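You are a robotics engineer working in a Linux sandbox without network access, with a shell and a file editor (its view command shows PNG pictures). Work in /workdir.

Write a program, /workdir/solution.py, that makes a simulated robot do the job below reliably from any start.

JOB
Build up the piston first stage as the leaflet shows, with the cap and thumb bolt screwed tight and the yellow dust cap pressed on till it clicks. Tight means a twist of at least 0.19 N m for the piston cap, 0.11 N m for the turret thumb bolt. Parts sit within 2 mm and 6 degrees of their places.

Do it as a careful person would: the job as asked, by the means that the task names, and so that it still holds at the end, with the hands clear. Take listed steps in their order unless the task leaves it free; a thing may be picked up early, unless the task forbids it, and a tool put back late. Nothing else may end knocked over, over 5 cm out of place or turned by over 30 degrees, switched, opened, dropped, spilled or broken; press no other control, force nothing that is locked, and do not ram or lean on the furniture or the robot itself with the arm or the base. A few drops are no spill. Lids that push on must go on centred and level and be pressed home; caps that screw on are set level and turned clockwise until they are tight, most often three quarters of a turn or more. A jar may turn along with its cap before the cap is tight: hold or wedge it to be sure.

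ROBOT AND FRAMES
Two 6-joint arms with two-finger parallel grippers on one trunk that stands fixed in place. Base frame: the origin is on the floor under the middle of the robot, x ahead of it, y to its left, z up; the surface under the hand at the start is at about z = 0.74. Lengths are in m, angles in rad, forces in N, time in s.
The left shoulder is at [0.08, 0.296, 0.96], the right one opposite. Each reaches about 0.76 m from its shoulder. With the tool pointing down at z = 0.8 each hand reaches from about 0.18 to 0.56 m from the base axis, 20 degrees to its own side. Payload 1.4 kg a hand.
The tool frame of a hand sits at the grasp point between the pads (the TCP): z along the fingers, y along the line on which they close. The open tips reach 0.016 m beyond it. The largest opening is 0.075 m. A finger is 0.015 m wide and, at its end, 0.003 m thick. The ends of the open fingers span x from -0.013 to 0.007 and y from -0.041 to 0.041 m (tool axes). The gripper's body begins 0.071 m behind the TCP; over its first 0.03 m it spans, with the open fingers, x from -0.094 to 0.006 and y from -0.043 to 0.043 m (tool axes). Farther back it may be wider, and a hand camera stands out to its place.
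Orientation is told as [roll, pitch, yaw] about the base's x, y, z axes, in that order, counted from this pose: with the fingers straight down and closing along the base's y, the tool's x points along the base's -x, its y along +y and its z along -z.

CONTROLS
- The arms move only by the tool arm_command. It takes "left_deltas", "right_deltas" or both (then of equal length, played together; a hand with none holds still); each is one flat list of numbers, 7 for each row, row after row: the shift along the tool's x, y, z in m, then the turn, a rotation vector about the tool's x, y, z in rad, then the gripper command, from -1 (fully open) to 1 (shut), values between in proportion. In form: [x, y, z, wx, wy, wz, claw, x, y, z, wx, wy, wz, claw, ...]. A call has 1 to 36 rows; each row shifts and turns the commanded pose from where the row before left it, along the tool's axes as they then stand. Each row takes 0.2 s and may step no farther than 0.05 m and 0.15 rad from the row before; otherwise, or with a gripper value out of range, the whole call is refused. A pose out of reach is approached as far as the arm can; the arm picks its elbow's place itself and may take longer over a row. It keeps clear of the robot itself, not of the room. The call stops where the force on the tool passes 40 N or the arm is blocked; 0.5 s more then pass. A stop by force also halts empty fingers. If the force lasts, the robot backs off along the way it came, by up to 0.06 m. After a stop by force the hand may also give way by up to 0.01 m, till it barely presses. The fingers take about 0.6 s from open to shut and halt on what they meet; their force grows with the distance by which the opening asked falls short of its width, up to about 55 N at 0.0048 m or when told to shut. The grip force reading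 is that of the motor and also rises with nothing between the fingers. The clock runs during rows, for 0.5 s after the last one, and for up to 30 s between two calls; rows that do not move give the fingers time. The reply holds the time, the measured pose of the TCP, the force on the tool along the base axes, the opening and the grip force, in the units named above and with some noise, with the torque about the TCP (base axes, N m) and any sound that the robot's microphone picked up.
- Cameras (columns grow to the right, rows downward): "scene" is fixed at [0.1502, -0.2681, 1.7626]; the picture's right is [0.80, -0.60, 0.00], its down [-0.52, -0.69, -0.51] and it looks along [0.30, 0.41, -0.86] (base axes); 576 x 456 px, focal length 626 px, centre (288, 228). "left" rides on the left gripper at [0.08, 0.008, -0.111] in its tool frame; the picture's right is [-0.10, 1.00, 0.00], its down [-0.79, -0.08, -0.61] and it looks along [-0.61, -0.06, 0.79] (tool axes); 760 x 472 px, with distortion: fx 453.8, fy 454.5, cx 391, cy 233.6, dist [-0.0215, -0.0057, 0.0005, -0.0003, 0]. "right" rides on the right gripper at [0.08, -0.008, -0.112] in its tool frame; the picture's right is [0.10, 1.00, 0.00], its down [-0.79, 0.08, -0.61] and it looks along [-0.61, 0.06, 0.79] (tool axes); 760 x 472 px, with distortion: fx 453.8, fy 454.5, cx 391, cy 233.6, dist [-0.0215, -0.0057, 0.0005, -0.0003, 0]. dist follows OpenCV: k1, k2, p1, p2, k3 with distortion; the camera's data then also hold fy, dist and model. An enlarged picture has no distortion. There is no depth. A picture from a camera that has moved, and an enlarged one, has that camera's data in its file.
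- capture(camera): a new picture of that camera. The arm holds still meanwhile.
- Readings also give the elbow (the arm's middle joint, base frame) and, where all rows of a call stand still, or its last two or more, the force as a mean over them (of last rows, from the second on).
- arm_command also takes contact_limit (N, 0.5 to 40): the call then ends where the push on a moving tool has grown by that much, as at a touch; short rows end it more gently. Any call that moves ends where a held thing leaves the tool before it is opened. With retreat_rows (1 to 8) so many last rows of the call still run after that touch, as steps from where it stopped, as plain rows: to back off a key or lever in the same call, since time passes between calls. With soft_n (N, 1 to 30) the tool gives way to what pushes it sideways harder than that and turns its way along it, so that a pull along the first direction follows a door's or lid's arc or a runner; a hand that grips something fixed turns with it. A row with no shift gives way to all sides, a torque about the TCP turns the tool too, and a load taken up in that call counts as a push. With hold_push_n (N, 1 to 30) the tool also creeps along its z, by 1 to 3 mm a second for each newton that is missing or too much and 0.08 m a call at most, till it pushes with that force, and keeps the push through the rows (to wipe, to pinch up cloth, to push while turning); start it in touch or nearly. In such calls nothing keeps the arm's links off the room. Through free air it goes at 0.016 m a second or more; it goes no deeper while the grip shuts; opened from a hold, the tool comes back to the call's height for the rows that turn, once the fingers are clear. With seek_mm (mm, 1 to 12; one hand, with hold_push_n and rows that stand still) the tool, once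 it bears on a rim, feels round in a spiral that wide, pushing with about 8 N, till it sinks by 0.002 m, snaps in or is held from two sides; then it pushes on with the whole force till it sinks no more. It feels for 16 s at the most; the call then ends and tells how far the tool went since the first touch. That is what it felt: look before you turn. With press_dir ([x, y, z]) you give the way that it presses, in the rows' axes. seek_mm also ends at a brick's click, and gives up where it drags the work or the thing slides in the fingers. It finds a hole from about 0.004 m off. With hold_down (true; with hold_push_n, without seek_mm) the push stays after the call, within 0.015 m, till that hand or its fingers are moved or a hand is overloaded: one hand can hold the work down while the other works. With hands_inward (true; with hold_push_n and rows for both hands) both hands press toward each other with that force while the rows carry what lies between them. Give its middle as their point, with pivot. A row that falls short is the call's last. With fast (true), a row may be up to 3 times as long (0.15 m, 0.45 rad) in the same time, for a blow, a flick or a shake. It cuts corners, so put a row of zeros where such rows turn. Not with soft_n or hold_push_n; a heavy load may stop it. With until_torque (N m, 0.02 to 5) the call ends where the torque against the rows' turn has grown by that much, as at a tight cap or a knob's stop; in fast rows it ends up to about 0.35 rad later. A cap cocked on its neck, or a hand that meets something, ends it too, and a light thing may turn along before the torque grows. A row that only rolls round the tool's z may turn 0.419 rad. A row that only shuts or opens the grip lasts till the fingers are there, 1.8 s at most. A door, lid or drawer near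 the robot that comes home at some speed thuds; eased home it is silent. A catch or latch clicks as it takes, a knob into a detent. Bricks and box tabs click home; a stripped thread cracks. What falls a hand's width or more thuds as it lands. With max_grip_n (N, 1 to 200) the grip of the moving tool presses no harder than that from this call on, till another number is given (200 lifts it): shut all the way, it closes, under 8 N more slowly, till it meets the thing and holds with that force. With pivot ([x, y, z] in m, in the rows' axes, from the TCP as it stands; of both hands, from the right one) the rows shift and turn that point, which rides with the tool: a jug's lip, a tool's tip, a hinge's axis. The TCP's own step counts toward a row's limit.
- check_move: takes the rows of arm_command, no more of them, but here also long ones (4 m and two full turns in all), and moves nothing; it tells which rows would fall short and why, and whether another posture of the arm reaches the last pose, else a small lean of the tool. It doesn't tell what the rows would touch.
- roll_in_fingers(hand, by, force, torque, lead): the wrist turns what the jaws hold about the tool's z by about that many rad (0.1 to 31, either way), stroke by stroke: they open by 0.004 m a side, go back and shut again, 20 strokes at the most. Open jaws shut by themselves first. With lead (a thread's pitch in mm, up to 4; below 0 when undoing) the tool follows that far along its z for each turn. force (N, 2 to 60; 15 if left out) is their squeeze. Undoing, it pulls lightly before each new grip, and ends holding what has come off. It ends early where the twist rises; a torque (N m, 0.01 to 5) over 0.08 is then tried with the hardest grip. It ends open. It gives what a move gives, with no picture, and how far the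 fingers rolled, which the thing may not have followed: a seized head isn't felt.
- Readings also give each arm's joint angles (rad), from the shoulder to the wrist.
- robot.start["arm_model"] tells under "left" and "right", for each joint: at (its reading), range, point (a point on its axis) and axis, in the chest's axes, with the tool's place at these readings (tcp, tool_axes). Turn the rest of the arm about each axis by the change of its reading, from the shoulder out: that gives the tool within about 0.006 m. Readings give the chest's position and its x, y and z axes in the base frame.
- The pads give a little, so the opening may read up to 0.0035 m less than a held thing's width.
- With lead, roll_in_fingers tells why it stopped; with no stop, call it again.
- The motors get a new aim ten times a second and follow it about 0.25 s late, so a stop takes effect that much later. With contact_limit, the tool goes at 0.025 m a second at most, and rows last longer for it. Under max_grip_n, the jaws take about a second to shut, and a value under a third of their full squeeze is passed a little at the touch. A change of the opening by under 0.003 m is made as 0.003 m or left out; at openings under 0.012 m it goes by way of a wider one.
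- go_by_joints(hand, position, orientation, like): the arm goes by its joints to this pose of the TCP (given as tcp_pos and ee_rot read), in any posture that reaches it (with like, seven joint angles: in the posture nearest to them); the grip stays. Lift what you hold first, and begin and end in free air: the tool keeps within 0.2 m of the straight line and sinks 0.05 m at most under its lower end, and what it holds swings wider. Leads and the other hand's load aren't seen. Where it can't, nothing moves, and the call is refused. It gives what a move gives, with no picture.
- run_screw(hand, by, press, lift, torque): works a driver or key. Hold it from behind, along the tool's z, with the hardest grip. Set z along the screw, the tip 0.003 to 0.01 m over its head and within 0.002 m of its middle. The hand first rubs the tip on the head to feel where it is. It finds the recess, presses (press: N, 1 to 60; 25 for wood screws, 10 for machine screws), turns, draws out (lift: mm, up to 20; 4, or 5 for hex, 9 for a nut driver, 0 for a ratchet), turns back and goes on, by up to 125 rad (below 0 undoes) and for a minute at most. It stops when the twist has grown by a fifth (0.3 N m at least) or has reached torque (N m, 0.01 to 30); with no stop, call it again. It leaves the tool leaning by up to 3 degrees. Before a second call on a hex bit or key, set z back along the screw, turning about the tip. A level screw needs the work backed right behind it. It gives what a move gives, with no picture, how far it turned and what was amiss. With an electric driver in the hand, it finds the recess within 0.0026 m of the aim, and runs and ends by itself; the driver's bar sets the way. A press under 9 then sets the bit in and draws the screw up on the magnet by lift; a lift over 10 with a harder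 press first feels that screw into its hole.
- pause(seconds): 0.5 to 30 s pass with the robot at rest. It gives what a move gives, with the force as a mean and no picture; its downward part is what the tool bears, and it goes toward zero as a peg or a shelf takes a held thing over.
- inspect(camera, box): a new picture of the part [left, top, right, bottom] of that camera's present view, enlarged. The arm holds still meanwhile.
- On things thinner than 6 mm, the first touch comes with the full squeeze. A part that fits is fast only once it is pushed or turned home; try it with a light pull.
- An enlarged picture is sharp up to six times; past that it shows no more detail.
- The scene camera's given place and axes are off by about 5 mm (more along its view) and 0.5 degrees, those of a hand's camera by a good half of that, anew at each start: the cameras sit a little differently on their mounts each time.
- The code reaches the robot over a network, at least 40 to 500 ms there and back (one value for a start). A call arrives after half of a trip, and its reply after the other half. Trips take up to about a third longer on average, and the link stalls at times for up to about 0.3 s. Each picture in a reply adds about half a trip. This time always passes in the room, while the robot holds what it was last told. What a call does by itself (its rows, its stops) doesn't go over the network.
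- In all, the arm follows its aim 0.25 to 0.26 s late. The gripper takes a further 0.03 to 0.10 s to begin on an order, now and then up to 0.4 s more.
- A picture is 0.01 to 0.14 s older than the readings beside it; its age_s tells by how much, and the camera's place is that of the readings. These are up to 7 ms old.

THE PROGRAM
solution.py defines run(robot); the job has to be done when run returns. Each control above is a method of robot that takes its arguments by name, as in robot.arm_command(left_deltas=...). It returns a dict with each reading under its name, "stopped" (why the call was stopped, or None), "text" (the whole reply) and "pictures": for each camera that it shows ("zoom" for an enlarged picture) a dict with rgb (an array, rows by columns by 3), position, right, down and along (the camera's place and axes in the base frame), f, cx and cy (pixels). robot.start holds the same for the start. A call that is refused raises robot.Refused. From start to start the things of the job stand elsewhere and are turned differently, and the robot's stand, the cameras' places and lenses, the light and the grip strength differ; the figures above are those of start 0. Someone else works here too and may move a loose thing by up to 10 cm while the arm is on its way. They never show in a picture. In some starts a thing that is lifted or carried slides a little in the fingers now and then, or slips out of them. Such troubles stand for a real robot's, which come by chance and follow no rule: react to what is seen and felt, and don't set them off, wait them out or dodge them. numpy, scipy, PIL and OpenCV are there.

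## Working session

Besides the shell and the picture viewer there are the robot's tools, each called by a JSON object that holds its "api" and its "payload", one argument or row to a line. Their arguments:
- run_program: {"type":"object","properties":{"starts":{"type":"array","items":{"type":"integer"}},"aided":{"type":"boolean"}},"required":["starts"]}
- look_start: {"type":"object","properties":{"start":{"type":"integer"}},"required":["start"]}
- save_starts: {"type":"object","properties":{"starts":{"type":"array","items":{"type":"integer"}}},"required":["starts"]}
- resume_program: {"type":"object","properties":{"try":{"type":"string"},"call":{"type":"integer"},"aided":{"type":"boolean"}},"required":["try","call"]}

Start 0 reads:
time_s: 0.0
left_tcp_pos: [0.3136, 0.2429, 1.0045]
left_ee_rot: [0.012, -0.005, -0.002]
left_wrist_force: [-0.7, -0.1, 0.7]
left_wrist_torque: [-0.01, 0.01, -0.02]
left_grip_width: 0.075
left_finger_force: 0.0
left_joint angles: [0.197, 0.117, 0.0, 1.602, 1.417, 1.583, 0.194]
left_elbow: [0.1101, 0.2902, 1.2219]
right_tcp_pos: [0.2904, -0.4132, 0.9802]
right_ee_rot: [0.002, 0.01, -0.005]
right_wrist_force: [0.8, -0.3, -0.5]
right_wrist_torque: [0.02, 0.0, 0.04]
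right_grip_width: 0.075
right_finger_force: 0.0
right_joint angles: [-0.391, 0.105, 0.0, 1.717, 1.332, 1.574, -0.386]
right_elbow: [0.104, -0.3179, 1.2229]
chest position: [-0.0, -0.0002, 0.9598]
chest axes: [[1.0, 0.0, 0.0], [0.0, 1.0, 0.0], [0.0, 0.0, 1.0]]
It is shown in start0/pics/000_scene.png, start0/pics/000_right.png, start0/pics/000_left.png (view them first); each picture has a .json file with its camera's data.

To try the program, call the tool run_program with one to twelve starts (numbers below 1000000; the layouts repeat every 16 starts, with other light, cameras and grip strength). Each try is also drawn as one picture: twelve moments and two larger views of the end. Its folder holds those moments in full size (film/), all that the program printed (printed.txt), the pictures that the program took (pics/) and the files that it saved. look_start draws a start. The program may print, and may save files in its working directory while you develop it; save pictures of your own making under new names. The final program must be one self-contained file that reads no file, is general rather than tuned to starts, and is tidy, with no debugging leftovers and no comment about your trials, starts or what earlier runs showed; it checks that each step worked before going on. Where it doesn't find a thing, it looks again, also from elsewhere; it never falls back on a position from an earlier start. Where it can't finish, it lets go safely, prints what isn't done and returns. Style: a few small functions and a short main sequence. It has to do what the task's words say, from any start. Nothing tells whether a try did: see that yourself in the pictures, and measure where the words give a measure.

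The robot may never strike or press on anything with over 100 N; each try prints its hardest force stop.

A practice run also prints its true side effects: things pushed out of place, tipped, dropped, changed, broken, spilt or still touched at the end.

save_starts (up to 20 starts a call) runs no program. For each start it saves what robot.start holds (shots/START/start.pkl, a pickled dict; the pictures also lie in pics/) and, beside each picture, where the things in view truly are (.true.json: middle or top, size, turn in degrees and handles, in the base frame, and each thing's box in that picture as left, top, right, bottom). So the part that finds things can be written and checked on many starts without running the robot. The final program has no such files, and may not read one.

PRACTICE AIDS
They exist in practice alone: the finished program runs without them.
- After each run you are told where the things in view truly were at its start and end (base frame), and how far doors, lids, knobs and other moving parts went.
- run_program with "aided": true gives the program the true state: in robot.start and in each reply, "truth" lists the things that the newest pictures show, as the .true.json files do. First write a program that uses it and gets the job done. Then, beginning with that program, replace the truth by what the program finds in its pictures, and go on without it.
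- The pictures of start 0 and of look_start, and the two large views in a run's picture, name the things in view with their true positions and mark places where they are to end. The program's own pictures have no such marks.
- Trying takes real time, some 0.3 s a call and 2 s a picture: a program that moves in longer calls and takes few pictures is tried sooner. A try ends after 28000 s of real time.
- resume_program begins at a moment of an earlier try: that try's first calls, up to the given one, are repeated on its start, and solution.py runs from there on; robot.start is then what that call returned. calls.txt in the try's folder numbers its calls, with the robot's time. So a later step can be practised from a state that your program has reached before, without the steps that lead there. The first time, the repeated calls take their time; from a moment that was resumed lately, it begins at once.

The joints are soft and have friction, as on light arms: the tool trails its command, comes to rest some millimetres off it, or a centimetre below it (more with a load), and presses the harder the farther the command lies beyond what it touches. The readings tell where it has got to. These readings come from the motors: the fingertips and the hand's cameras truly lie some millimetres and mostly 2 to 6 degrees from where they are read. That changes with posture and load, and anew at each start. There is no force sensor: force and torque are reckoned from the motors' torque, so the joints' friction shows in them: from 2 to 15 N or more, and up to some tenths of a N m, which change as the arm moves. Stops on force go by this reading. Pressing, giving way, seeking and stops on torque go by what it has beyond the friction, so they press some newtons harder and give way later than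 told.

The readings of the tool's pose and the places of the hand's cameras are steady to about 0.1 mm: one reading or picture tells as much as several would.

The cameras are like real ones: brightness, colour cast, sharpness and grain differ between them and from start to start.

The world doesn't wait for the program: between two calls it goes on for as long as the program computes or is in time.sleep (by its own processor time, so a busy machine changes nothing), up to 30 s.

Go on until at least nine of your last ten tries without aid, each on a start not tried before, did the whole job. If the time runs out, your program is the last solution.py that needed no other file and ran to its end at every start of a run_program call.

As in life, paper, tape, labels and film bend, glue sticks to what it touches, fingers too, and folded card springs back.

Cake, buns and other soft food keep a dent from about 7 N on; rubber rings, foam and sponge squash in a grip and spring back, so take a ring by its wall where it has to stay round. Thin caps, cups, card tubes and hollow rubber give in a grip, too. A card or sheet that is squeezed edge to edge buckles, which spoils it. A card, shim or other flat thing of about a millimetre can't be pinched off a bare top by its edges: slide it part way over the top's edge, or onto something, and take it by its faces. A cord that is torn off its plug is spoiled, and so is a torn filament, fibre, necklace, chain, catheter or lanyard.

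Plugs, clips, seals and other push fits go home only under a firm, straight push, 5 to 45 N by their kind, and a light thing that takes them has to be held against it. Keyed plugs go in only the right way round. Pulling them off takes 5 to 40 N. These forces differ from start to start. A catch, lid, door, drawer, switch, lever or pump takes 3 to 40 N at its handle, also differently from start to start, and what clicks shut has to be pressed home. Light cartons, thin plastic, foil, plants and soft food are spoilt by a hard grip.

```bash
cd /workdir; ls -laR . | head -50; for f in start0/pics/*.json; do echo $f; cat $f; echo; done; nproc; free -g; python3 -V; pip list 2>/dev/null | head -80
```

```text
.:
total 16
drwxr-xr-x  4 agent agent 4096 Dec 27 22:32 .
drwxr-xr-x 22 root  root  4096 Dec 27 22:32 ..
drwxr-xr-x  2 agent agent 4096 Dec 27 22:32 pics
drwxr-xr-x  3 agent agent 4096 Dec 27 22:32 start0

./pics:
total 8
drwxr-xr-x 2 agent agent 4096 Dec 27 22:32 .
drwxr-xr-x 4 agent agent 4096 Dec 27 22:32 ..

./start0:
total 12
drwxr-xr-x 3 agent agent 4096 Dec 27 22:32 .
drwxr-xr-x 4 agent agent 4096 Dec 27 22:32 ..
drwxr-xr-x 2 agent agent 4096 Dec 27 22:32 pics

./start0/pics:
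total 1336
drwxr-xr-x 2 agent agent   4096 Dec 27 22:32 .
drwxr-xr-x 3 agent agent   4096 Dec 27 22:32 ..
-rw-r--r-- 1 agent agent    278 Jan  1  1970 000_left.json
-rw-r--r-- 1 agent agent 425416 Jan  1  1970 000_left.png
-rw-r--r-- 1 agent agent    275 Jan  1  1970 000_right.json
-rw-r--r-- 1 agent agent 490549 Jan  1  1970 000_right.png
-rw-r--r-- 1 agent agent    198 Jan  1  1970 000_scene.json
-rw-r--r-- 1 agent agent 428611 Jan  1  1970 000_scene.png
start0/pics/000_left.json
{"position": [0.233, 0.2493, 1.1158], "right": [0.0986, 0.9951, 0.0109], "down": [0.7838, -0.0843, 0.6153], "along": [0.6132, -0.0521, -0.7882], "f": 453.8, "cx": 391.0, "cy": 233.6, "fy": 454.5, "dist": [-0.0215, -0.0057, 0.0005, -0.0003, 0], "model": "radial", "age_s": 0.018}
start0/pics/000_right.json
{"position": [0.2121, -0.4215, 1.0934], "right": [-0.0937, 0.9956, 0.0014], "down": [0.7946, 0.0739, 0.6027], "along": [0.6, 0.0576, -0.798], "f": 453.8, "cx": 391.0, "cy": 233.6, "fy": 454.5, "dist": [-0.0215, -0.0057, 0.0005, -0.0003, 0], "model": "radial", "age_s": 0.037}
start0/pics/000_scene.json
{"position": [0.1502, -0.2681, 1.7626], "right": [0.8025, -0.5967, 0.0], "down": [-0.515, -0.6926, -0.5051], "along": [0.3014, 0.4053, -0.8631], "f": 626.4, "cx": 288.0, "cy": 228.0, "age_s": 0.058}
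2
               total        used        free      shared  buff/cache   available
Mem:               3           0           3           0           0           3
Swap:              0           0           0
Python 3.13.15
```

View /workdir/start0/pics/000_scene.png

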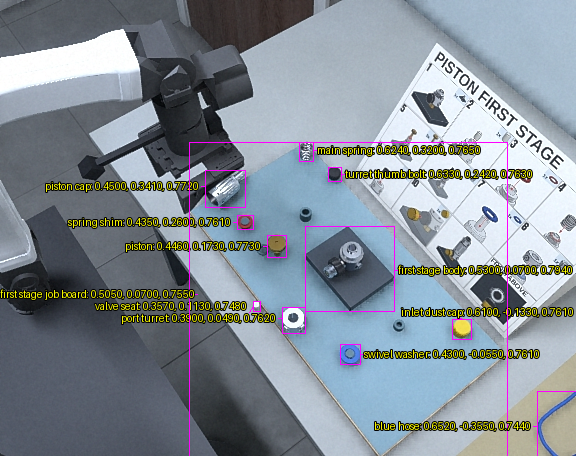

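View /workdir/start0/pics/000_right.png

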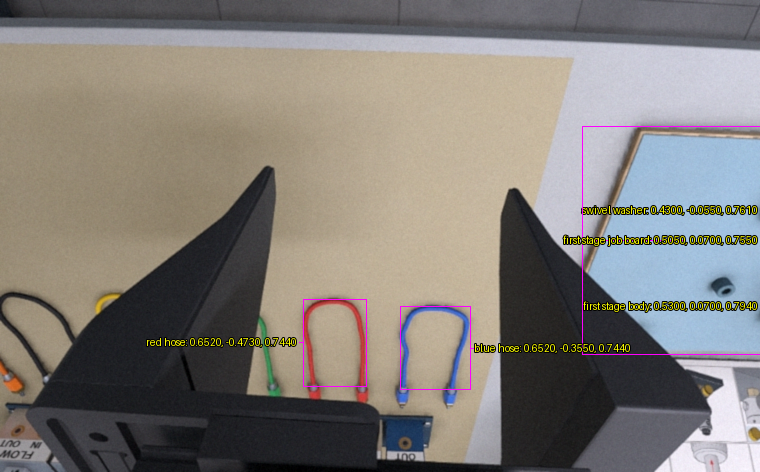

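View /workdir/start0/pics/000_left.png

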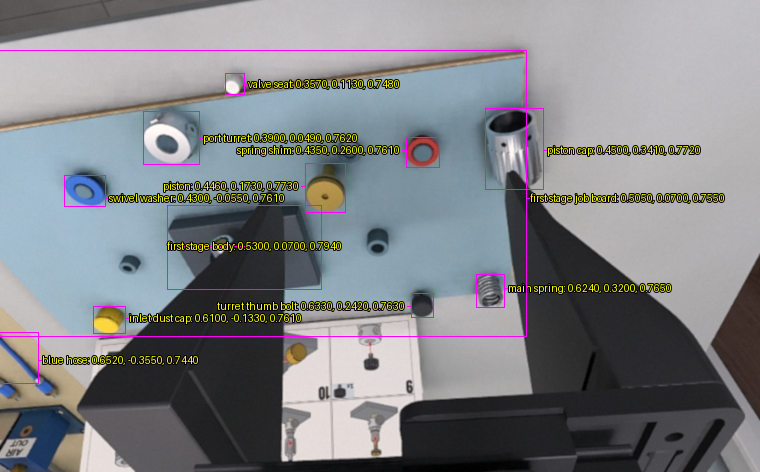

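{"api": "save_starts", "payload": {
  "starts": [0,1,2,3,4,5,6,7,8,9,10,11,12,13,14,15]
}}

```text
shots/0: start.pkl, pics/000_scene.true.json, pics/000_right.true.json, pics/000_left.true.json
shots/1: start.pkl, pics/000_scene.true.json, pics/000_right.true.json, pics/000_left.true.json
shots/2: start.pkl, pics/000_scene.true.json, pics/000_right.true.json, pics/000_left.true.json
shots/3: start.pkl, pics/000_scene.true.json, pics/000_right.true.json, pics/000_left.true.json
shots/4: start.pkl, pics/000_scene.true.json, pics/000_right.true.json, pics/000_left.true.json
shots/5: start.pkl, pics/000_scene.true.json, pics/000_right.true.json, pics/000_left.true.json
shots/6: start.pkl, pics/000_scene.true.json, pics/000_right.true.json, pics/000_left.true.json
shots/7: start.pkl, pics/000_scene.true.json, pics/000_right.true.json, pics/000_left.true.json
shots/8: start.pkl, pics/000_scene.true.json, pics/000_right.true.json, pics/000_left.true.json
shots/9: start.pkl, pics/000_scene.true.json, pics/000_right.true.json, pics/000_left.true.json
shots/10: start.pkl, pics/000_scene.true.json, pics/000_right.true.json, pics/000_left.true.json
shots/11: start.pkl, pics/000_scene.true.json, pics/000_right.true.json, pics/000_left.true.json
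shots/12: start.pkl, pics/000_scene.true.json, pics/000_right.true.json, pics/000_left.true.json
shots/13: start.pkl, pics/000_scene.true.json, pics/000_right.true.json, pics/000_left.true.json
shots/14: start.pkl, pics/000_scene.true.json, pics/000_right.true.json, pics/000_left.true.json
shots/15: start.pkl, pics/000_scene.true.json, pics/000_right.true.json, pics/000_left.true.json
```

```bash
cd /workdir; ls -R shots/0; cat shots/0/pics/000_scene.true.json; echo; python3 -c "
import pickle
s=pickle.load(open('shots/0/start.pkl','rb'))
for k,v in s.items():
    if k=='pictures':
        for c,p in v.items(): print(c,{a:(b.shape if a=='rgb' else b) for a,b in p.items()})
    else: print(k,repr(v))
"
```

```text
shots/0:
pics
start.pkl

shots/0/pics:
000_left.json
000_left.png
000_left.true.json
000_right.json
000_right.png
000_right.true.json
000_scene.json
000_scene.png
000_scene.true.json
{"time_s": 0.0, "things": [{"name": "valve seat", "centre": [0.357, 0.113, 0.748], "size": [0.012, 0.012, 0.016], "yaw": 148.0, "tilt": 0, "foot_top_z": [0.74, 0.756], "box": [253, 301, 260, 311]}, {"name": "spring shim", "centre": [0.435, 0.26, 0.761], "size": [0.029, 0.029, 0.003], "yaw": -90.0, "tilt": 0, "foot_top_z": [0.76, 0.763], "box": [237, 215, 253, 229]}, {"name": "main spring", "centre": [0.624, 0.32, 0.765], "size": [0.028, 0.028, 0.028], "yaw": 59.0, "tilt": 0, "foot_top_z": [0.751, 0.779], "box": [299, 142, 313, 161]}, {"name": "piston", "centre": [0.446, 0.173, 0.773], "size": [0.033, 0.033, 0.045], "yaw": 70.0, "tilt": 0, "foot_top_z": [0.751, 0.796], "box": [267, 235, 286, 257]}, {"name": "swivel washer", "centre": [0.43, -0.055, 0.761], "size": [0.034, 0.034, 0.003], "yaw": -90.0, "tilt": 0, "foot_top_z": [0.76, 0.763], "box": [340, 344, 360, 364]}, {"name": "port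 turret", "centre": [0.39, 0.049, 0.762], "size": [0.038, 0.038, 0.022], "yaw": -77.0, "tilt": 0, "foot_top_z": [0.751, 0.773], "box": [282, 307, 305, 333]}, {"name": "piston cap", "centre": [0.45, 0.341, 0.772], "size": [0.043, 0.043, 0.082], "yaw": 9.0, "tilt": 90, "foot_top_z": [0.751, 0.794], "box": [205, 170, 245, 207]}, {"name": "turret thumb bolt", "centre": [0.633, 0.242, 0.763], "size": [0.026, 0.026, 0.025], "yaw": -47.0, "tilt": 0, "foot_top_z": [0.751, 0.776], "box": [328, 167, 341, 181]}, {"name": "inlet dust cap", "centre": [0.61, -0.133, 0.761], "size": [0.029, 0.029, 0.02], "yaw": 71.0, "tilt": 0, "foot_top_z": [0.751, 0.771], "box": [452, 319, 471, 339]}, {"name": "first stage body", "centre": [0.53, 0.07, 0.794], "size": [0.13, 0.1, 0.086], "yaw": -90.0, "tilt": 0, "foot_top_z": [0.751, 0.837], "box": [305, 226, 394, 311]}, {"name": "first stage job board", "centre": [0.505, 0.07, 0.755], "size": [0.56, 0.28, 0.031], "yaw": -90.0, "tilt": 0, "foot_top_z": [0.74, 0.771], "box": [189, 142, 507, 456]}, {"name": "red hose", "centre": [0.652, -0.473, 0.744], "corners": [[0.585, -0.454, 0.743], [0.587, -0.491, 0.743], [0.733, -0.505, 0.747], [0.733, -0.441, 0.747]], "top_z": 0.747}, {"name": "blue hose", "centre": [0.652, -0.355, 0.744], "corners": [[0.597, -0.327, 0.743], [0.592, -0.378, 0.743], [0.733, -0.387, 0.747], [0.733, -0.323, 0.747]], "top_z": 0.747, "box": [537, 391, 576, 456]}]}
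stopped None
text 'time_s: 0.0\nleft_tcp_pos: [0.3136, 0.2429, 1.0045]\nleft_ee_rot: [0.012, -0.005, -0.002]\nleft_wrist_force: [-0.7, -0.1, 0.7]\nleft_wrist_torque: [-0.01, 0.01, -0.02]\nleft_grip_width: 0.075\nleft_finger_force: 0.0\nleft_joint angles: [0.197, 0.117, 0.0, 1.602, 1.417, 1.583, 0.194]\nleft_elbow: [0.1101, 0.2902, 1.2219]\nright_tcp_pos: [0.2904, -0.4132, 0.9802]\nright_ee_rot: [0.002, 0.01, -0.005]\nright_wrist_force: [0.8, -0.3, -0.5]\nright_wrist_torque: [0.02, 0.0, 0.04]\nright_grip_width: 0.075\nright_finger_force: 0.0\nright_joint angles: [-0.391, 0.105, 0.0, 1.717, 1.332, 1.574, -0.386]\nright_elbow: [0.104, -0.3179, 1.2229]\nchest position: [-0.0, -0.0002, 0.9598]\nchest axes: [[1.0, 0.0, 0.0], [0.0, 1.0, 0.0], [0.0, 0.0, 1.0]]'
time_s 0.0
left_tcp_pos [0.3136, 0.2429, 1.0045]
left_ee_rot [0.012, -0.005, -0.002]
left_wrist_force [-0.7, -0.1, 0.7]
left_wrist_torque [-0.01, 0.01, -0.02]
left_grip_width 0.075
left_finger_force 0.0
left_joint angles [0.197, 0.117, 0.0, 1.602, 1.417, 1.583, 0.194]
left_elbow [0.1101, 0.2902, 1.2219]
right_tcp_pos [0.2904, -0.4132, 0.9802]
right_ee_rot [0.002, 0.01, -0.005]
right_wrist_force [0.8, -0.3, -0.5]
right_wrist_torque [0.02, 0.0, 0.04]
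right_grip_width 0.075
right_finger_force 0.0
right_joint angles [-0.391, 0.105, 0.0, 1.717, 1.332, 1.574, -0.386]
right_elbow [0.104, -0.3179, 1.2229]
chest position [-0.0, -0.0002, 0.9598]
chest axes [[1.0, 0.0, 0.0], [0.0, 1.0, 0.0], [0.0, 0.0, 1.0]]
scene {'position': array([ 0.1502, -0.2681,  1.7626]), 'right': array([ 0.8025, -0.5967,  0.    ]), 'down': array([-0.515 , -0.6926, -0.5051]), 'along': array([ 0.3014,  0.4053, -0.8631]), 'f': 626.4, 'cx': 288.0, 'cy': 228.0, 'age_s': 0.058, 'rgb': (456, 576, 3)}
right {'position': array([ 0.2121, -0.4215,  1.0934]), 'right': array([-0.0937,  0.9956,  0.0014]), 'down': array([0.7946, 0.0739, 0.6027]), 'along': array([ 0.6   ,  0.0576, -0.798 ]), 'f': 453.8, 'cx': 391.0, 'cy': 233.6, 'fy': 454.5, 'dist': array([-0.0215, -0.0057,  0.0005, -0.0003,  0.    ]), 'model': 'radial', 'age_s': 0.037, 'rgb': (472, 760, 3)}
left {'position': array([0.233 , 0.2493, 1.1158]), 'right': array([0.0986, 0.9951, 0.0109]), 'down': array([ 0.7838, -0.0843,  0.6153]), 'along': array([ 0.6132, -0.0521, -0.7882]), 'f': 453.8, 'cx': 391.0, 'cy': 233.6, 'fy': 454.5, 'dist': array([-0.0215, -0.0057,  0.0005, -0.0003,  0.    ]), 'model': 'radial', 'age_s': 0.018, 'rgb': (472, 760, 3)}
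arm_model {'left': {'at': [0.19635, 0.11764, 0.0, 1.60239, 1.41773, 1.58319, 0.19443], 'range': [[-2.58309, 3.01942], [-1.53589, 2.05949], [0.0, 0.0], [0.03491, 3.05433], [-1.53589, 1.53589], [0.03491, 3.10669], [-2.05949, 2.05949]], 'point': [[0.06, 0.3, -0.0409], [0.0796, 0.2961, 0.0], [0.0796, 0.2961, 0.0], [0.11, 0.29, 0.2622], [0.3564, 0.241, 0.2851], [0.3954, 0.2333, 0.2112], [0.3569, 0.2414, 0.1758]], 'axis': [[0.0, 0.0, -1.0], [0.1952, 0.9808, 0.0], [0.0, 0.0, 0.0], [0.1952, 0.9808, 0.0], [0.1952, 0.9808, 0.0], [0.9808, -0.1952, 0.0038], [-0.0061, -0.0114, 0.9999]], 'slides': [False, False, False, False, False, False, False], 'tcp': [0.3137, 0.243, 0.0445], 'tool_axes': [[-1.0, 0.0021, -0.0061], [0.002, 0.9999, 0.0114], [0.0061, 0.0114, -0.9999]]}, 'right': {'at': [-0.39026, 0.10402, 0.0, 1.71688, 1.33151, 1.57376, -0.38537], 'range': [[-2.58309, 3.01942], [-1.53589, 2.05949], [0.0, 0.0], [0.03491, 3.05433], [-1.53589, 1.53589], [0.03491, 3.10669], [-2.05949, 2.05949]], 'point': [[0.06, -0.3, -0.0409], [0.0785, -0.3076, 0.0], [0.0785, -0.3076, 0.0], [0.1039, -0.318, 0.2626], [0.3371, -0.414, 0.2601], [0.3729, -0.4287, 0.1856], [0.336, -0.4136, 0.1508]], 'axis': [[0.0, 0.0, 1.0], [0.3804, 0.9248, 0.0], [0.0, 0.0, 0.0], [0.3804, 0.9248, 0.0], [0.3804, 0.9248, 0.0], [-0.9248, 0.3804, 0.0109], [-0.0112, 0.0014, -0.9999]], 'slides': [False, False, False, False, False, False, False], 'tcp': [0.2905, -0.4132, 0.0203], 'tool_axes': [[-0.9999, 0.0048, 0.0112], [0.0048, 1.0, 0.0013], [-0.0112, 0.0014, -0.9999]]}}
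```

```bash
cd /workdir; python3 -c "
import json,glob
for s in range(16):
    d={}
    for c in ['scene','left','right']:
        for t in json.load(open(f'shots/{s}/pics/000_{c}.true.json'))['things']:
            d[t['name']]=t
    print('--',s, json.load(open(f'shots/{s}/pics/000_scene.json'))['position'])
    for k,t in d.items():
        if 'hose' in k: continue
        print('  ',k,t.get('centre'),t.get('size'),t.get('yaw'),t.get('tilt'),t.get('foot_top_z'), {a:b for a,b in t.items() if a not in ('name','centre','size','yaw','tilt','foot_top_z','box')})
"
python3 -c "
from PIL import Image
W=Image.new('RGB',(576*4,456*4))
for s in range(16):
    W.paste(Image.open(f'/workdir/shots/{s}/pics/000_scene.png'),((s%4)*576,(s//4)*456))
W.save('/workdir/all_scene.png')
"
```

```text
-- 0 [0.1502, -0.2681, 1.7626]
   valve seat [0.357, 0.113, 0.748] [0.012, 0.012, 0.016] 148.0 0 [0.74, 0.756] {}
   spring shim [0.435, 0.26, 0.761] [0.029, 0.029, 0.003] -90.0 0 [0.76, 0.763] {}
   main spring [0.624, 0.32, 0.765] [0.028, 0.028, 0.028] 59.0 0 [0.751, 0.779] {}
   piston [0.446, 0.173, 0.773] [0.033, 0.033, 0.045] 70.0 0 [0.751, 0.796] {}
   swivel washer [0.43, -0.055, 0.761] [0.034, 0.034, 0.003] -90.0 0 [0.76, 0.763] {}
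   port turret [0.39, 0.049, 0.762] [0.038, 0.038, 0.022] -77.0 0 [0.751, 0.773] {}
   piston cap [0.45, 0.341, 0.772] [0.043, 0.043, 0.082] 9.0 90 [0.751, 0.794] {}
   turret thumb bolt [0.633, 0.242, 0.763] [0.026, 0.026, 0.025] -47.0 0 [0.751, 0.776] {}
   inlet dust cap [0.61, -0.133, 0.761] [0.029, 0.029, 0.02] 71.0 0 [0.751, 0.771] {}
   first stage body [0.53, 0.07, 0.794] [0.13, 0.1, 0.086] -90.0 0 [0.751, 0.837] {}
   first stage job board [0.505, 0.07, 0.755] [0.56, 0.28, 0.031] -90.0 0 [0.74, 0.771] {}
-- 1 [-0.0742, -1.0915, 1.5023]
   valve seat [0.373, 0.092, 0.759] [0.012, 0.012, 0.016] -152.0 0 [0.751, 0.767] {}
   spring shim [0.285, 0.11, 0.761] [0.029, 0.029, 0.003] -90.0 0 [0.76, 0.763] {}
   main spring [0.305, 0.046, 0.765] [0.028, 0.028, 0.028] -167.0 0 [0.751, 0.779] {}
   piston [0.223, -0.199, 0.773] [0.033, 0.033, 0.045] -169.0 0 [0.751, 0.796] {}
   swivel washer [0.28, -0.205, 0.761] [0.034, 0.034, 0.003] -90.0 0 [0.76, 0.763] {}
   port turret [0.471, -0.305, 0.762] [0.038, 0.038, 0.022] 177.0 0 [0.751, 0.773] {}
   piston cap [0.217, 0.06, 0.772] [0.043, 0.043, 0.082] 123.0 90 [0.751, 0.794] {}
   turret thumb bolt [0.45, -0.353, 0.763] [0.026, 0.026, 0.025] 100.0 0 [0.751, 0.776] {}
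   inlet dust cap [0.255, -0.095, 0.761] [0.029, 0.029, 0.02] -47.0 0 [0.751, 0.771] {}
   first stage body [0.38, -0.08, 0.794] [0.13, 0.1, 0.086] -90.0 0 [0.751, 0.837] {}
   first stage job board [0.355, -0.08, 0.755] [0.56, 0.28, 0.031] -90.0 0 [0.74, 0.771] {}
   first stage leaflet [0.632, -0.097, 0.873] [0.42, 0.193, 0.265] -94.0 0 [0.74, 1.005] {}
-- 2 [0.0441, -0.7177, 1.1325]
   valve seat [0.539, 0.128, 0.759] [0.012, 0.012, 0.016] 127.0 0 [0.751, 0.767] {}
   spring shim [0.335, 0.16, 0.761] [0.029, 0.029, 0.003] -90.0 0 [0.76, 0.763] {}
   main spring [0.31, -0.056, 0.765] [0.028, 0.028, 0.028] -171.0 0 [0.751, 0.779] {}
   piston [0.356, 0.339, 0.762] [0.033, 0.033, 0.045] 124.0 180 [0.74, 0.785] {}
   swivel washer [0.33, -0.155, 0.761] [0.034, 0.034, 0.003] -90.0 0 [0.76, 0.763] {}
   port turret [0.368, -0.274, 0.762] [0.038, 0.038, 0.022] 174.0 0 [0.751, 0.773] {}
   piston cap [0.4, 0.198, 0.772] [0.043, 0.043, 0.082] 25.0 90 [0.751, 0.794] {}
   turret thumb bolt [0.426, -0.211, 0.763] [0.026, 0.026, 0.025] -106.0 0 [0.751, 0.776] {}
   inlet dust cap [0.482, -0.15, 0.761] [0.029, 0.029, 0.02] -59.0 0 [0.751, 0.771] {}
   first stage body [0.43, -0.03, 0.794] [0.13, 0.1, 0.086] -90.0 0 [0.751, 0.837] {}
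   first stage job board [0.405, -0.03, 0.755] [0.56, 0.28, 0.031] -90.0 0 [0.74, 0.771] {}
   first stage leaflet [0.673, 0.021, 0.873] [0.42, 0.193, 0.265] -89.0 0 [0.74, 1.005] {}
-- 3 [0.1064, 0.5729, 1.3525]
   valve seat [0.642, 0.141, 0.759] [0.012, 0.012, 0.016] -149.0 0 [0.751, 0.767] {}
   spring shim [0.435, 0.21, 0.761] [0.029, 0.029, 0.003] -90.0 0 [0.76, 0.763] {}
   main spring [0.336, 0.091, 0.753] [0.028, 0.028, 0.028] -84.0 90 [0.734, 0.773] {}
   piston [0.417, 0.089, 0.773] [0.033, 0.033, 0.045] -7.0 0 [0.751, 0.796] {}
   swivel washer [0.43, -0.105, 0.761] [0.034, 0.034, 0.003] -90.0 0 [0.76, 0.763] {}
   port turret [0.417, -0.24, 0.762] [0.038, 0.038, 0.022] -36.0 0 [0.751, 0.773] {}
   piston cap [0.622, 0.048, 0.772] [0.043, 0.043, 0.082] 178.0 90 [0.751, 0.794] {}
   turret thumb bolt [0.505, 0.208, 0.763] [0.026, 0.026, 0.025] 110.0 0 [0.751, 0.776] {}
   inlet dust cap [0.418, -0.059, 0.761] [0.029, 0.029, 0.02] -82.0 0 [0.751, 0.771] {}
   first stage body [0.53, 0.02, 0.794] [0.13, 0.1, 0.086] -90.0 0 [0.751, 0.837] {}
   first stage job board [0.505, 0.02, 0.755] [0.56, 0.28, 0.031] -90.0 0 [0.74, 0.771] {}
-- 4 [0.1292, -0.6214, 1.4564]
   valve seat [0.312, 0.2, 0.759] [0.012, 0.012, 0.016] -54.0 0 [0.751, 0.767] {}
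   spring shim [0.335, 0.16, 0.761] [0.029, 0.029, 0.003] -90.0 0 [0.76, 0.763] {}
   main spring [0.36, 0.116, 0.765] [0.028, 0.028, 0.028] -84.0 0 [0.751, 0.779] {}
   piston [0.498, 0.211, 0.773] [0.033, 0.033, 0.045] -179.0 0 [0.751, 0.796] {}
   swivel washer [0.33, -0.155, 0.761] [0.034, 0.034, 0.003] -90.0 0 [0.76, 0.763] {}
   port turret [0.255, -0.063, 0.758] [0.038, 0.038, 0.022] -105.0 28 [0.738, 0.779] {}
   piston cap [0.296, 0.02, 0.772] [0.043, 0.043, 0.082] 78.0 90 [0.751, 0.794] {}
   turret thumb bolt [0.534, 0.157, 0.763] [0.026, 0.026, 0.025] -74.0 0 [0.751, 0.776] {}
   inlet dust cap [0.269, -0.238, 0.761] [0.029, 0.029, 0.02] -158.0 0 [0.751, 0.771] {}
   first stage body [0.43, -0.03, 0.794] [0.13, 0.1, 0.086] -90.0 0 [0.751, 0.837] {}
   first stage job board [0.405, -0.03, 0.755] [0.56, 0.28, 0.031] -90.0 0 [0.74, 0.771] {}
   first stage leaflet [0.692, -0.107, 0.873] [0.42, 0.193, 0.265] -96.0 0 [0.74, 1.005] {}
-- 5 [0.0952, 0.8566, 1.1551]
   valve seat [0.406, 0.307, 0.759] [0.012, 0.012, 0.016] -8.0 0 [0.751, 0.767] {}
   spring shim [0.335, 0.26, 0.761] [0.029, 0.029, 0.003] -90.0 0 [0.76, 0.763] {}
   main spring [0.344, 0.159, 0.765] [0.028, 0.028, 0.028] 100.0 0 [0.751, 0.779] {}
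   piston [0.268, 0.326, 0.773] [0.033, 0.033, 0.045] 89.0 0 [0.751, 0.796] {}
   swivel washer [0.33, -0.055, 0.761] [0.034, 0.034, 0.003] -90.0 0 [0.76, 0.763] {}
   port turret [0.305, 0.026, 0.762] [0.038, 0.038, 0.022] 32.0 0 [0.751, 0.773] {}
   piston cap [0.265, 0.165, 0.772] [0.043, 0.043, 0.082] 79.0 91 [0.745, 0.798] {}
   turret thumb bolt [0.294, -0.194, 0.763] [0.026, 0.026, 0.025] 54.0 0 [0.751, 0.776] {}
   inlet dust cap [0.485, -0.118, 0.761] [0.029, 0.029, 0.02] -43.0 0 [0.751, 0.771] {}
   first stage body [0.43, 0.07, 0.794] [0.13, 0.1, 0.086] -90.0 0 [0.751, 0.837] {}
   first stage job board [0.405, 0.07, 0.755] [0.56, 0.28, 0.031] -90.0 0 [0.74, 0.771] {}
   first stage leaflet [0.688, 0.145, 0.873] [0.42, 0.193, 0.265] -91.0 0 [0.74, 1.005] {}
-- 6 [0.2214, -0.5579, 1.52]
   valve seat [0.588, 0.026, 0.759] [0.012, 0.012, 0.016] -100.0 0 [0.751, 0.767] {}
   spring shim [0.385, 0.16, 0.761] [0.029, 0.029, 0.003] -90.0 0 [0.76, 0.763] {}
   main spring [0.285, 0.194, 0.753] [0.028, 0.028, 0.028] -89.0 90 [0.734, 0.773] {}
   piston [0.417, 0.217, 0.773] [0.033, 0.033, 0.045] -104.0 0 [0.751, 0.796] {}
   swivel washer [0.38, -0.155, 0.761] [0.034, 0.034, 0.003] -90.0 0 [0.76, 0.763] {}
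   port turret [0.563, -0.154, 0.762] [0.038, 0.038, 0.022] -86.0 0 [0.751, 0.773] {}
   piston cap [0.579, 0.167, 0.772] [0.043, 0.043, 0.082] -2.0 90 [0.751, 0.794] {}
   turret thumb bolt [0.327, -0.258, 0.763] [0.026, 0.026, 0.025] 104.0 0 [0.751, 0.776] {}
   inlet dust cap [0.351, -0.056, 0.761] [0.029, 0.029, 0.02] 34.0 0 [0.751, 0.771] {}
   first stage body [0.48, -0.03, 0.794] [0.13, 0.1, 0.086] -90.0 0 [0.751, 0.837] {}
   first stage job board [0.455, -0.03, 0.755] [0.56, 0.28, 0.031] -90.0 0 [0.74, 0.771] {}
-- 7 [0.1159, 0.5788, 1.3918]
   valve seat [0.487, 0.225, 0.748] [0.012, 0.012, 0.016] 144.0 0 [0.74, 0.756] {}
   spring shim [0.335, 0.11, 0.761] [0.029, 0.029, 0.003] -90.0 0 [0.76, 0.763] {}
   main spring [0.524, 0.07, 0.765] [0.028, 0.028, 0.028] 10.0 0 [0.751, 0.779] {}
   piston [0.53, 0.183, 0.773] [0.033, 0.033, 0.045] -156.0 0 [0.751, 0.796] {}
   swivel washer [0.33, -0.205, 0.761] [0.034, 0.034, 0.003] -90.0 0 [0.76, 0.763] {}
   port turret [0.343, -0.117, 0.762] [0.038, 0.038, 0.022] 24.0 0 [0.751, 0.773] {}
   piston cap [0.329, -0.002, 0.772] [0.043, 0.043, 0.082] 28.0 90 [0.751, 0.794] {}
   turret thumb bolt [0.379, -0.303, 0.763] [0.026, 0.026, 0.025] -116.0 0 [0.751, 0.776] {}
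   inlet dust cap [0.527, -0.004, 0.761] [0.029, 0.029, 0.02] -144.0 0 [0.751, 0.771] {}
   first stage body [0.43, -0.08, 0.794] [0.13, 0.1, 0.086] -90.0 0 [0.751, 0.837] {}
   first stage job board [0.405, -0.08, 0.755] [0.56, 0.28, 0.031] -90.0 0 [0.74, 0.771] {}
   first stage leaflet [0.695, -0.035, 0.873] [0.42, 0.193, 0.265] -95.0 0 [0.74, 1.005] {}
-- 8 [0.1695, -0.0096, 1.7215]
   valve seat [0.386, 0.109, 0.759] [0.012, 0.012, 0.016] -123.0 0 [0.751, 0.767] {}
   spring shim [0.335, 0.11, 0.761] [0.029, 0.029, 0.003] -90.0 0 [0.76, 0.763] {}
   main spring [0.524, 0.077, 0.765] [0.028, 0.028, 0.028] -179.0 0 [0.751, 0.779] {}
   piston [0.513, 0.136, 0.773] [0.033, 0.033, 0.045] 155.0 0 [0.751, 0.796] {}
   swivel washer [0.33, -0.205, 0.761] [0.034, 0.034, 0.003] -90.0 0 [0.76, 0.763] {}
   port turret [0.291, -0.025, 0.762] [0.038, 0.038, 0.022] 155.0 0 [0.751, 0.773] {}
   piston cap [0.341, 0.244, 0.761] [0.043, 0.043, 0.082] 86.0 90 [0.736, 0.787] {}
   turret thumb bolt [0.28, -0.327, 0.763] [0.026, 0.026, 0.025] -71.0 0 [0.751, 0.776] {}
   inlet dust cap [0.36, 0.023, 0.761] [0.029, 0.029, 0.02] -22.0 0 [0.751, 0.771] {}
   first stage body [0.43, -0.08, 0.794] [0.13, 0.1, 0.086] -90.0 0 [0.751, 0.837] {}
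   first stage job board [0.405, -0.08, 0.755] [0.56, 0.28, 0.031] -90.0 0 [0.74, 0.771] {}
   first stage leaflet [0.681, -0.07, 0.873] [0.42, 0.193, 0.265] -88.0 0 [0.74, 1.005] {}
-- 9 [-0.0672, -0.3505, 1.661]
   valve seat [0.391, 0.099, 0.759] [0.012, 0.012, 0.016] -59.0 0 [0.751, 0.767] {}
   spring shim [0.435, 0.26, 0.761] [0.029, 0.029, 0.003] -90.0 0 [0.76, 0.763] {}
   main spring [0.529, 0.238, 0.765] [0.028, 0.028, 0.028] -168.0 0 [0.751, 0.779] {}
   piston [0.414, 0.359, 0.762] [0.033, 0.033, 0.045] -110.0 0 [0.74, 0.785] {}
   swivel washer [0.43, -0.055, 0.761] [0.034, 0.034, 0.003] -90.0 0 [0.76, 0.763] {}
   port turret [0.623, -0.199, 0.762] [0.038, 0.038, 0.022] -136.0 0 [0.751, 0.773] {}
   piston cap [0.542, 0.302, 0.772] [0.043, 0.043, 0.082] -130.0 90 [0.751, 0.794] {}
   turret thumb bolt [0.486, -0.088, 0.763] [0.026, 0.026, 0.025] -99.0 0 [0.751, 0.776] {}
   inlet dust cap [0.599, -0.083, 0.761] [0.029, 0.029, 0.02] -104.0 0 [0.751, 0.771] {}
-- 10 [0.1209, -0.8483, 1.085]
   valve seat [0.207, -0.051, 0.748] [0.012, 0.012, 0.016] -143.0 0 [0.74, 0.756] {}
   spring shim [0.285, 0.11, 0.761] [0.029, 0.029, 0.003] -90.0 0 [0.76, 0.763] {}
   main spring [0.317, 0.036, 0.765] [0.028, 0.028, 0.028] -71.0 0 [0.751, 0.779] {}
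   piston [0.269, -0.059, 0.773] [0.033, 0.033, 0.045] 23.0 0 [0.751, 0.796] {}
   swivel washer [0.28, -0.205, 0.761] [0.034, 0.034, 0.003] -90.0 0 [0.76, 0.763] {}
   port turret [0.245, -0.292, 0.762] [0.038, 0.038, 0.022] -17.0 0 [0.751, 0.773] {}
   piston cap [0.277, 0.196, 0.772] [0.043, 0.043, 0.082] -40.0 90 [0.751, 0.794] {}
   turret thumb bolt [0.413, -0.203, 0.763] [0.026, 0.026, 0.025] -77.0 0 [0.751, 0.776] {}
   inlet dust cap [0.413, -0.266, 0.761] [0.029, 0.029, 0.02] -102.0 0 [0.751, 0.771] {}
   first stage body [0.38, -0.08, 0.794] [0.13, 0.1, 0.086] -90.0 0 [0.751, 0.837] {}
   first stage job board [0.355, -0.08, 0.755] [0.56, 0.28, 0.031] -90.0 0 [0.74, 0.771] {}
   first stage leaflet [0.629, -0.136, 0.873] [0.42, 0.193, 0.265] -95.0 0 [0.74, 1.005] {}
-- 11 [0.3891, -0.7076, 1.3813]
   valve seat [0.576, 0.244, 0.759] [0.012, 0.012, 0.016] -149.0 0 [0.751, 0.767] {}
   spring shim [0.435, 0.16, 0.761] [0.029, 0.029, 0.003] -90.0 0 [0.76, 0.763] {}
   main spring [0.511, 0.127, 0.765] [0.028, 0.028, 0.028] 152.0 0 [0.751, 0.779] {}
   piston [0.575, 0.138, 0.773] [0.033, 0.033, 0.045] 16.0 0 [0.751, 0.796] {}
   swivel washer [0.43, -0.155, 0.761] [0.034, 0.034, 0.003] -90.0 0 [0.76, 0.763] {}
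   port turret [0.575, -0.151, 0.762] [0.038, 0.038, 0.022] -77.0 0 [0.751, 0.773] {}
   piston cap [0.376, 0.213, 0.772] [0.043, 0.043, 0.082] 156.0 90 [0.751, 0.794] {}
   turret thumb bolt [0.394, 0.024, 0.763] [0.026, 0.026, 0.025] 42.0 0 [0.751, 0.776] {}
   inlet dust cap [0.384, -0.289, 0.761] [0.029, 0.029, 0.02] -108.0 0 [0.751, 0.771] {}
   first stage job board [0.505, -0.03, 0.755] [0.56, 0.28, 0.031] -90.0 0 [0.74, 0.771] {}
   first stage body [0.53, -0.03, 0.794] [0.13, 0.1, 0.086] -90.0 0 [0.751, 0.837] {}
-- 12 [0.0427, -0.7428, 1.3797]
   valve seat [0.324, -0.301, 0.759] [0.012, 0.012, 0.016] -111.0 0 [0.751, 0.767] {}
   spring shim [0.285, 0.11, 0.761] [0.029, 0.029, 0.003] -90.0 0 [0.76, 0.763] {}
   main spring [0.264, 0.002, 0.765] [0.028, 0.028, 0.028] 62.0 0 [0.751, 0.779] {}
   piston [0.469, 0.172, 0.773] [0.033, 0.033, 0.045] 75.0 0 [0.751, 0.796] {}
   swivel washer [0.28, -0.205, 0.761] [0.034, 0.034, 0.003] -90.0 0 [0.76, 0.763] {}
   port turret [0.266, -0.37, 0.758] [0.038, 0.038, 0.022] 93.0 26 [0.74, 0.777] {}
   piston cap [0.426, 0.104, 0.772] [0.043, 0.043, 0.082] 44.0 90 [0.751, 0.794] {}
   turret thumb bolt [0.477, -0.295, 0.763] [0.026, 0.026, 0.025] -90.0 0 [0.751, 0.776] {}
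   inlet dust cap [0.243, -0.11, 0.761] [0.029, 0.029, 0.02] 133.0 0 [0.751, 0.771] {}
   first stage body [0.38, -0.08, 0.794] [0.13, 0.1, 0.086] -90.0 0 [0.751, 0.837] {}
   first stage job board [0.355, -0.08, 0.755] [0.56, 0.28, 0.031] -90.0 0 [0.74, 0.771] {}
   first stage leaflet [0.639, -0.134, 0.873] [0.42, 0.193, 0.265] -87.0 0 [0.74, 1.005] {}
-- 13 [0.0234, -0.9769, 1.56]
   valve seat [0.539, 0.236, 0.759] [0.012, 0.012, 0.016] -119.0 0 [0.751, 0.767] {}
   spring shim [0.335, 0.21, 0.761] [0.029, 0.029, 0.003] -90.0 0 [0.76, 0.763] {}
   main spring [0.422, 0.219, 0.765] [0.028, 0.028, 0.028] 178.0 0 [0.751, 0.779] {}
   piston [0.284, 0.02, 0.773] [0.033, 0.033, 0.045] 158.0 0 [0.751, 0.796] {}
   swivel washer [0.33, -0.105, 0.761] [0.034, 0.034, 0.003] -90.0 0 [0.76, 0.763] {}
   port turret [0.309, -0.268, 0.759] [0.038, 0.038, 0.022] 176.0 30 [0.739, 0.779] {}
   piston cap [0.285, 0.278, 0.772] [0.043, 0.043, 0.082] -50.0 90 [0.751, 0.794] {}
   turret thumb bolt [0.293, -0.052, 0.763] [0.026, 0.026, 0.025] -74.0 0 [0.751, 0.776] {}
   inlet dust cap [0.486, -0.215, 0.761] [0.029, 0.029, 0.02] 175.0 0 [0.751, 0.771] {}
   first stage body [0.43, 0.02, 0.794] [0.13, 0.1, 0.086] -90.0 0 [0.751, 0.837] {}
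   first stage job board [0.405, 0.02, 0.755] [0.56, 0.28, 0.031] -90.0 0 [0.74, 0.771] {}
-- 14 [0.0391, 0.1541, 1.7901]
   valve seat [0.232, 0.023, 0.759] [0.012, 0.012, 0.016] -43.0 0 [0.751, 0.767] {}
   spring shim [0.285, 0.11, 0.761] [0.029, 0.029, 0.003] -90.0 0 [0.76, 0.763] {}
   main spring [0.341, 0.05, 0.765] [0.028, 0.028, 0.028] -142.0 0 [0.751, 0.779] {}
   piston [0.444, -0.275, 0.773] [0.033, 0.033, 0.045] 17.0 0 [0.751, 0.796] {}
   swivel washer [0.28, -0.205, 0.761] [0.034, 0.034, 0.003] -90.0 0 [0.76, 0.763] {}
   port turret [0.24, -0.049, 0.762] [0.038, 0.038, 0.022] 162.0 0 [0.751, 0.773] {}
   piston cap [0.458, 0.034, 0.772] [0.043, 0.043, 0.082] -143.0 90 [0.751, 0.794] {}
   turret thumb bolt [0.474, 0.101, 0.763] [0.026, 0.026, 0.025] 157.0 0 [0.751, 0.776] {}
   inlet dust cap [0.203, -0.195, 0.756] [0.029, 0.029, 0.02] -79.0 29 [0.739, 0.773] {}
   first stage body [0.38, -0.08, 0.794] [0.13, 0.1, 0.086] -90.0 0 [0.751, 0.837] {}
   first stage job board [0.355, -0.08, 0.755] [0.56, 0.28, 0.031] -90.0 0 [0.74, 0.771] {}
   first stage leaflet [0.629, -0.077, 0.873] [0.42, 0.193, 0.265] -88.0 0 [0.74, 1.005] {}
-- 15 [0.1171, 0.2714, 1.7681]
   valve seat [0.428, 0.091, 0.759] [0.012, 0.012, 0.016] -111.0 0 [0.751, 0.767] {}
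   spring shim [0.385, 0.16, 0.761] [0.029, 0.029, 0.003] -90.0 0 [0.76, 0.763] {}
   main spring [0.326, 0.021, 0.765] [0.028, 0.028, 0.028] -15.0 0 [0.751, 0.779] {}
   piston [0.415, 0.226, 0.773] [0.033, 0.033, 0.045] 13.0 0 [0.751, 0.796] {}
   swivel washer [0.38, -0.155, 0.761] [0.034, 0.034, 0.003] -90.0 0 [0.76, 0.763] {}
   port turret [0.344, -0.22, 0.762] [0.038, 0.038, 0.022] -101.0 0 [0.751, 0.773] {}
   piston cap [0.538, 0.11, 0.772] [0.043, 0.043, 0.082] 121.0 90 [0.751, 0.794] {}
   turret thumb bolt [0.336, 0.079, 0.763] [0.026, 0.026, 0.025] -105.0 0 [0.751, 0.776] {}
   inlet dust cap [0.548, -0.246, 0.761] [0.029, 0.029, 0.02] -65.0 0 [0.751, 0.771] {}
   first stage body [0.48, -0.03, 0.794] [0.13, 0.1, 0.086] -90.0 0 [0.751, 0.837] {}
   first stage job board [0.455, -0.03, 0.755] [0.56, 0.28, 0.031] -90.0 0 [0.74, 0.771] {}
```

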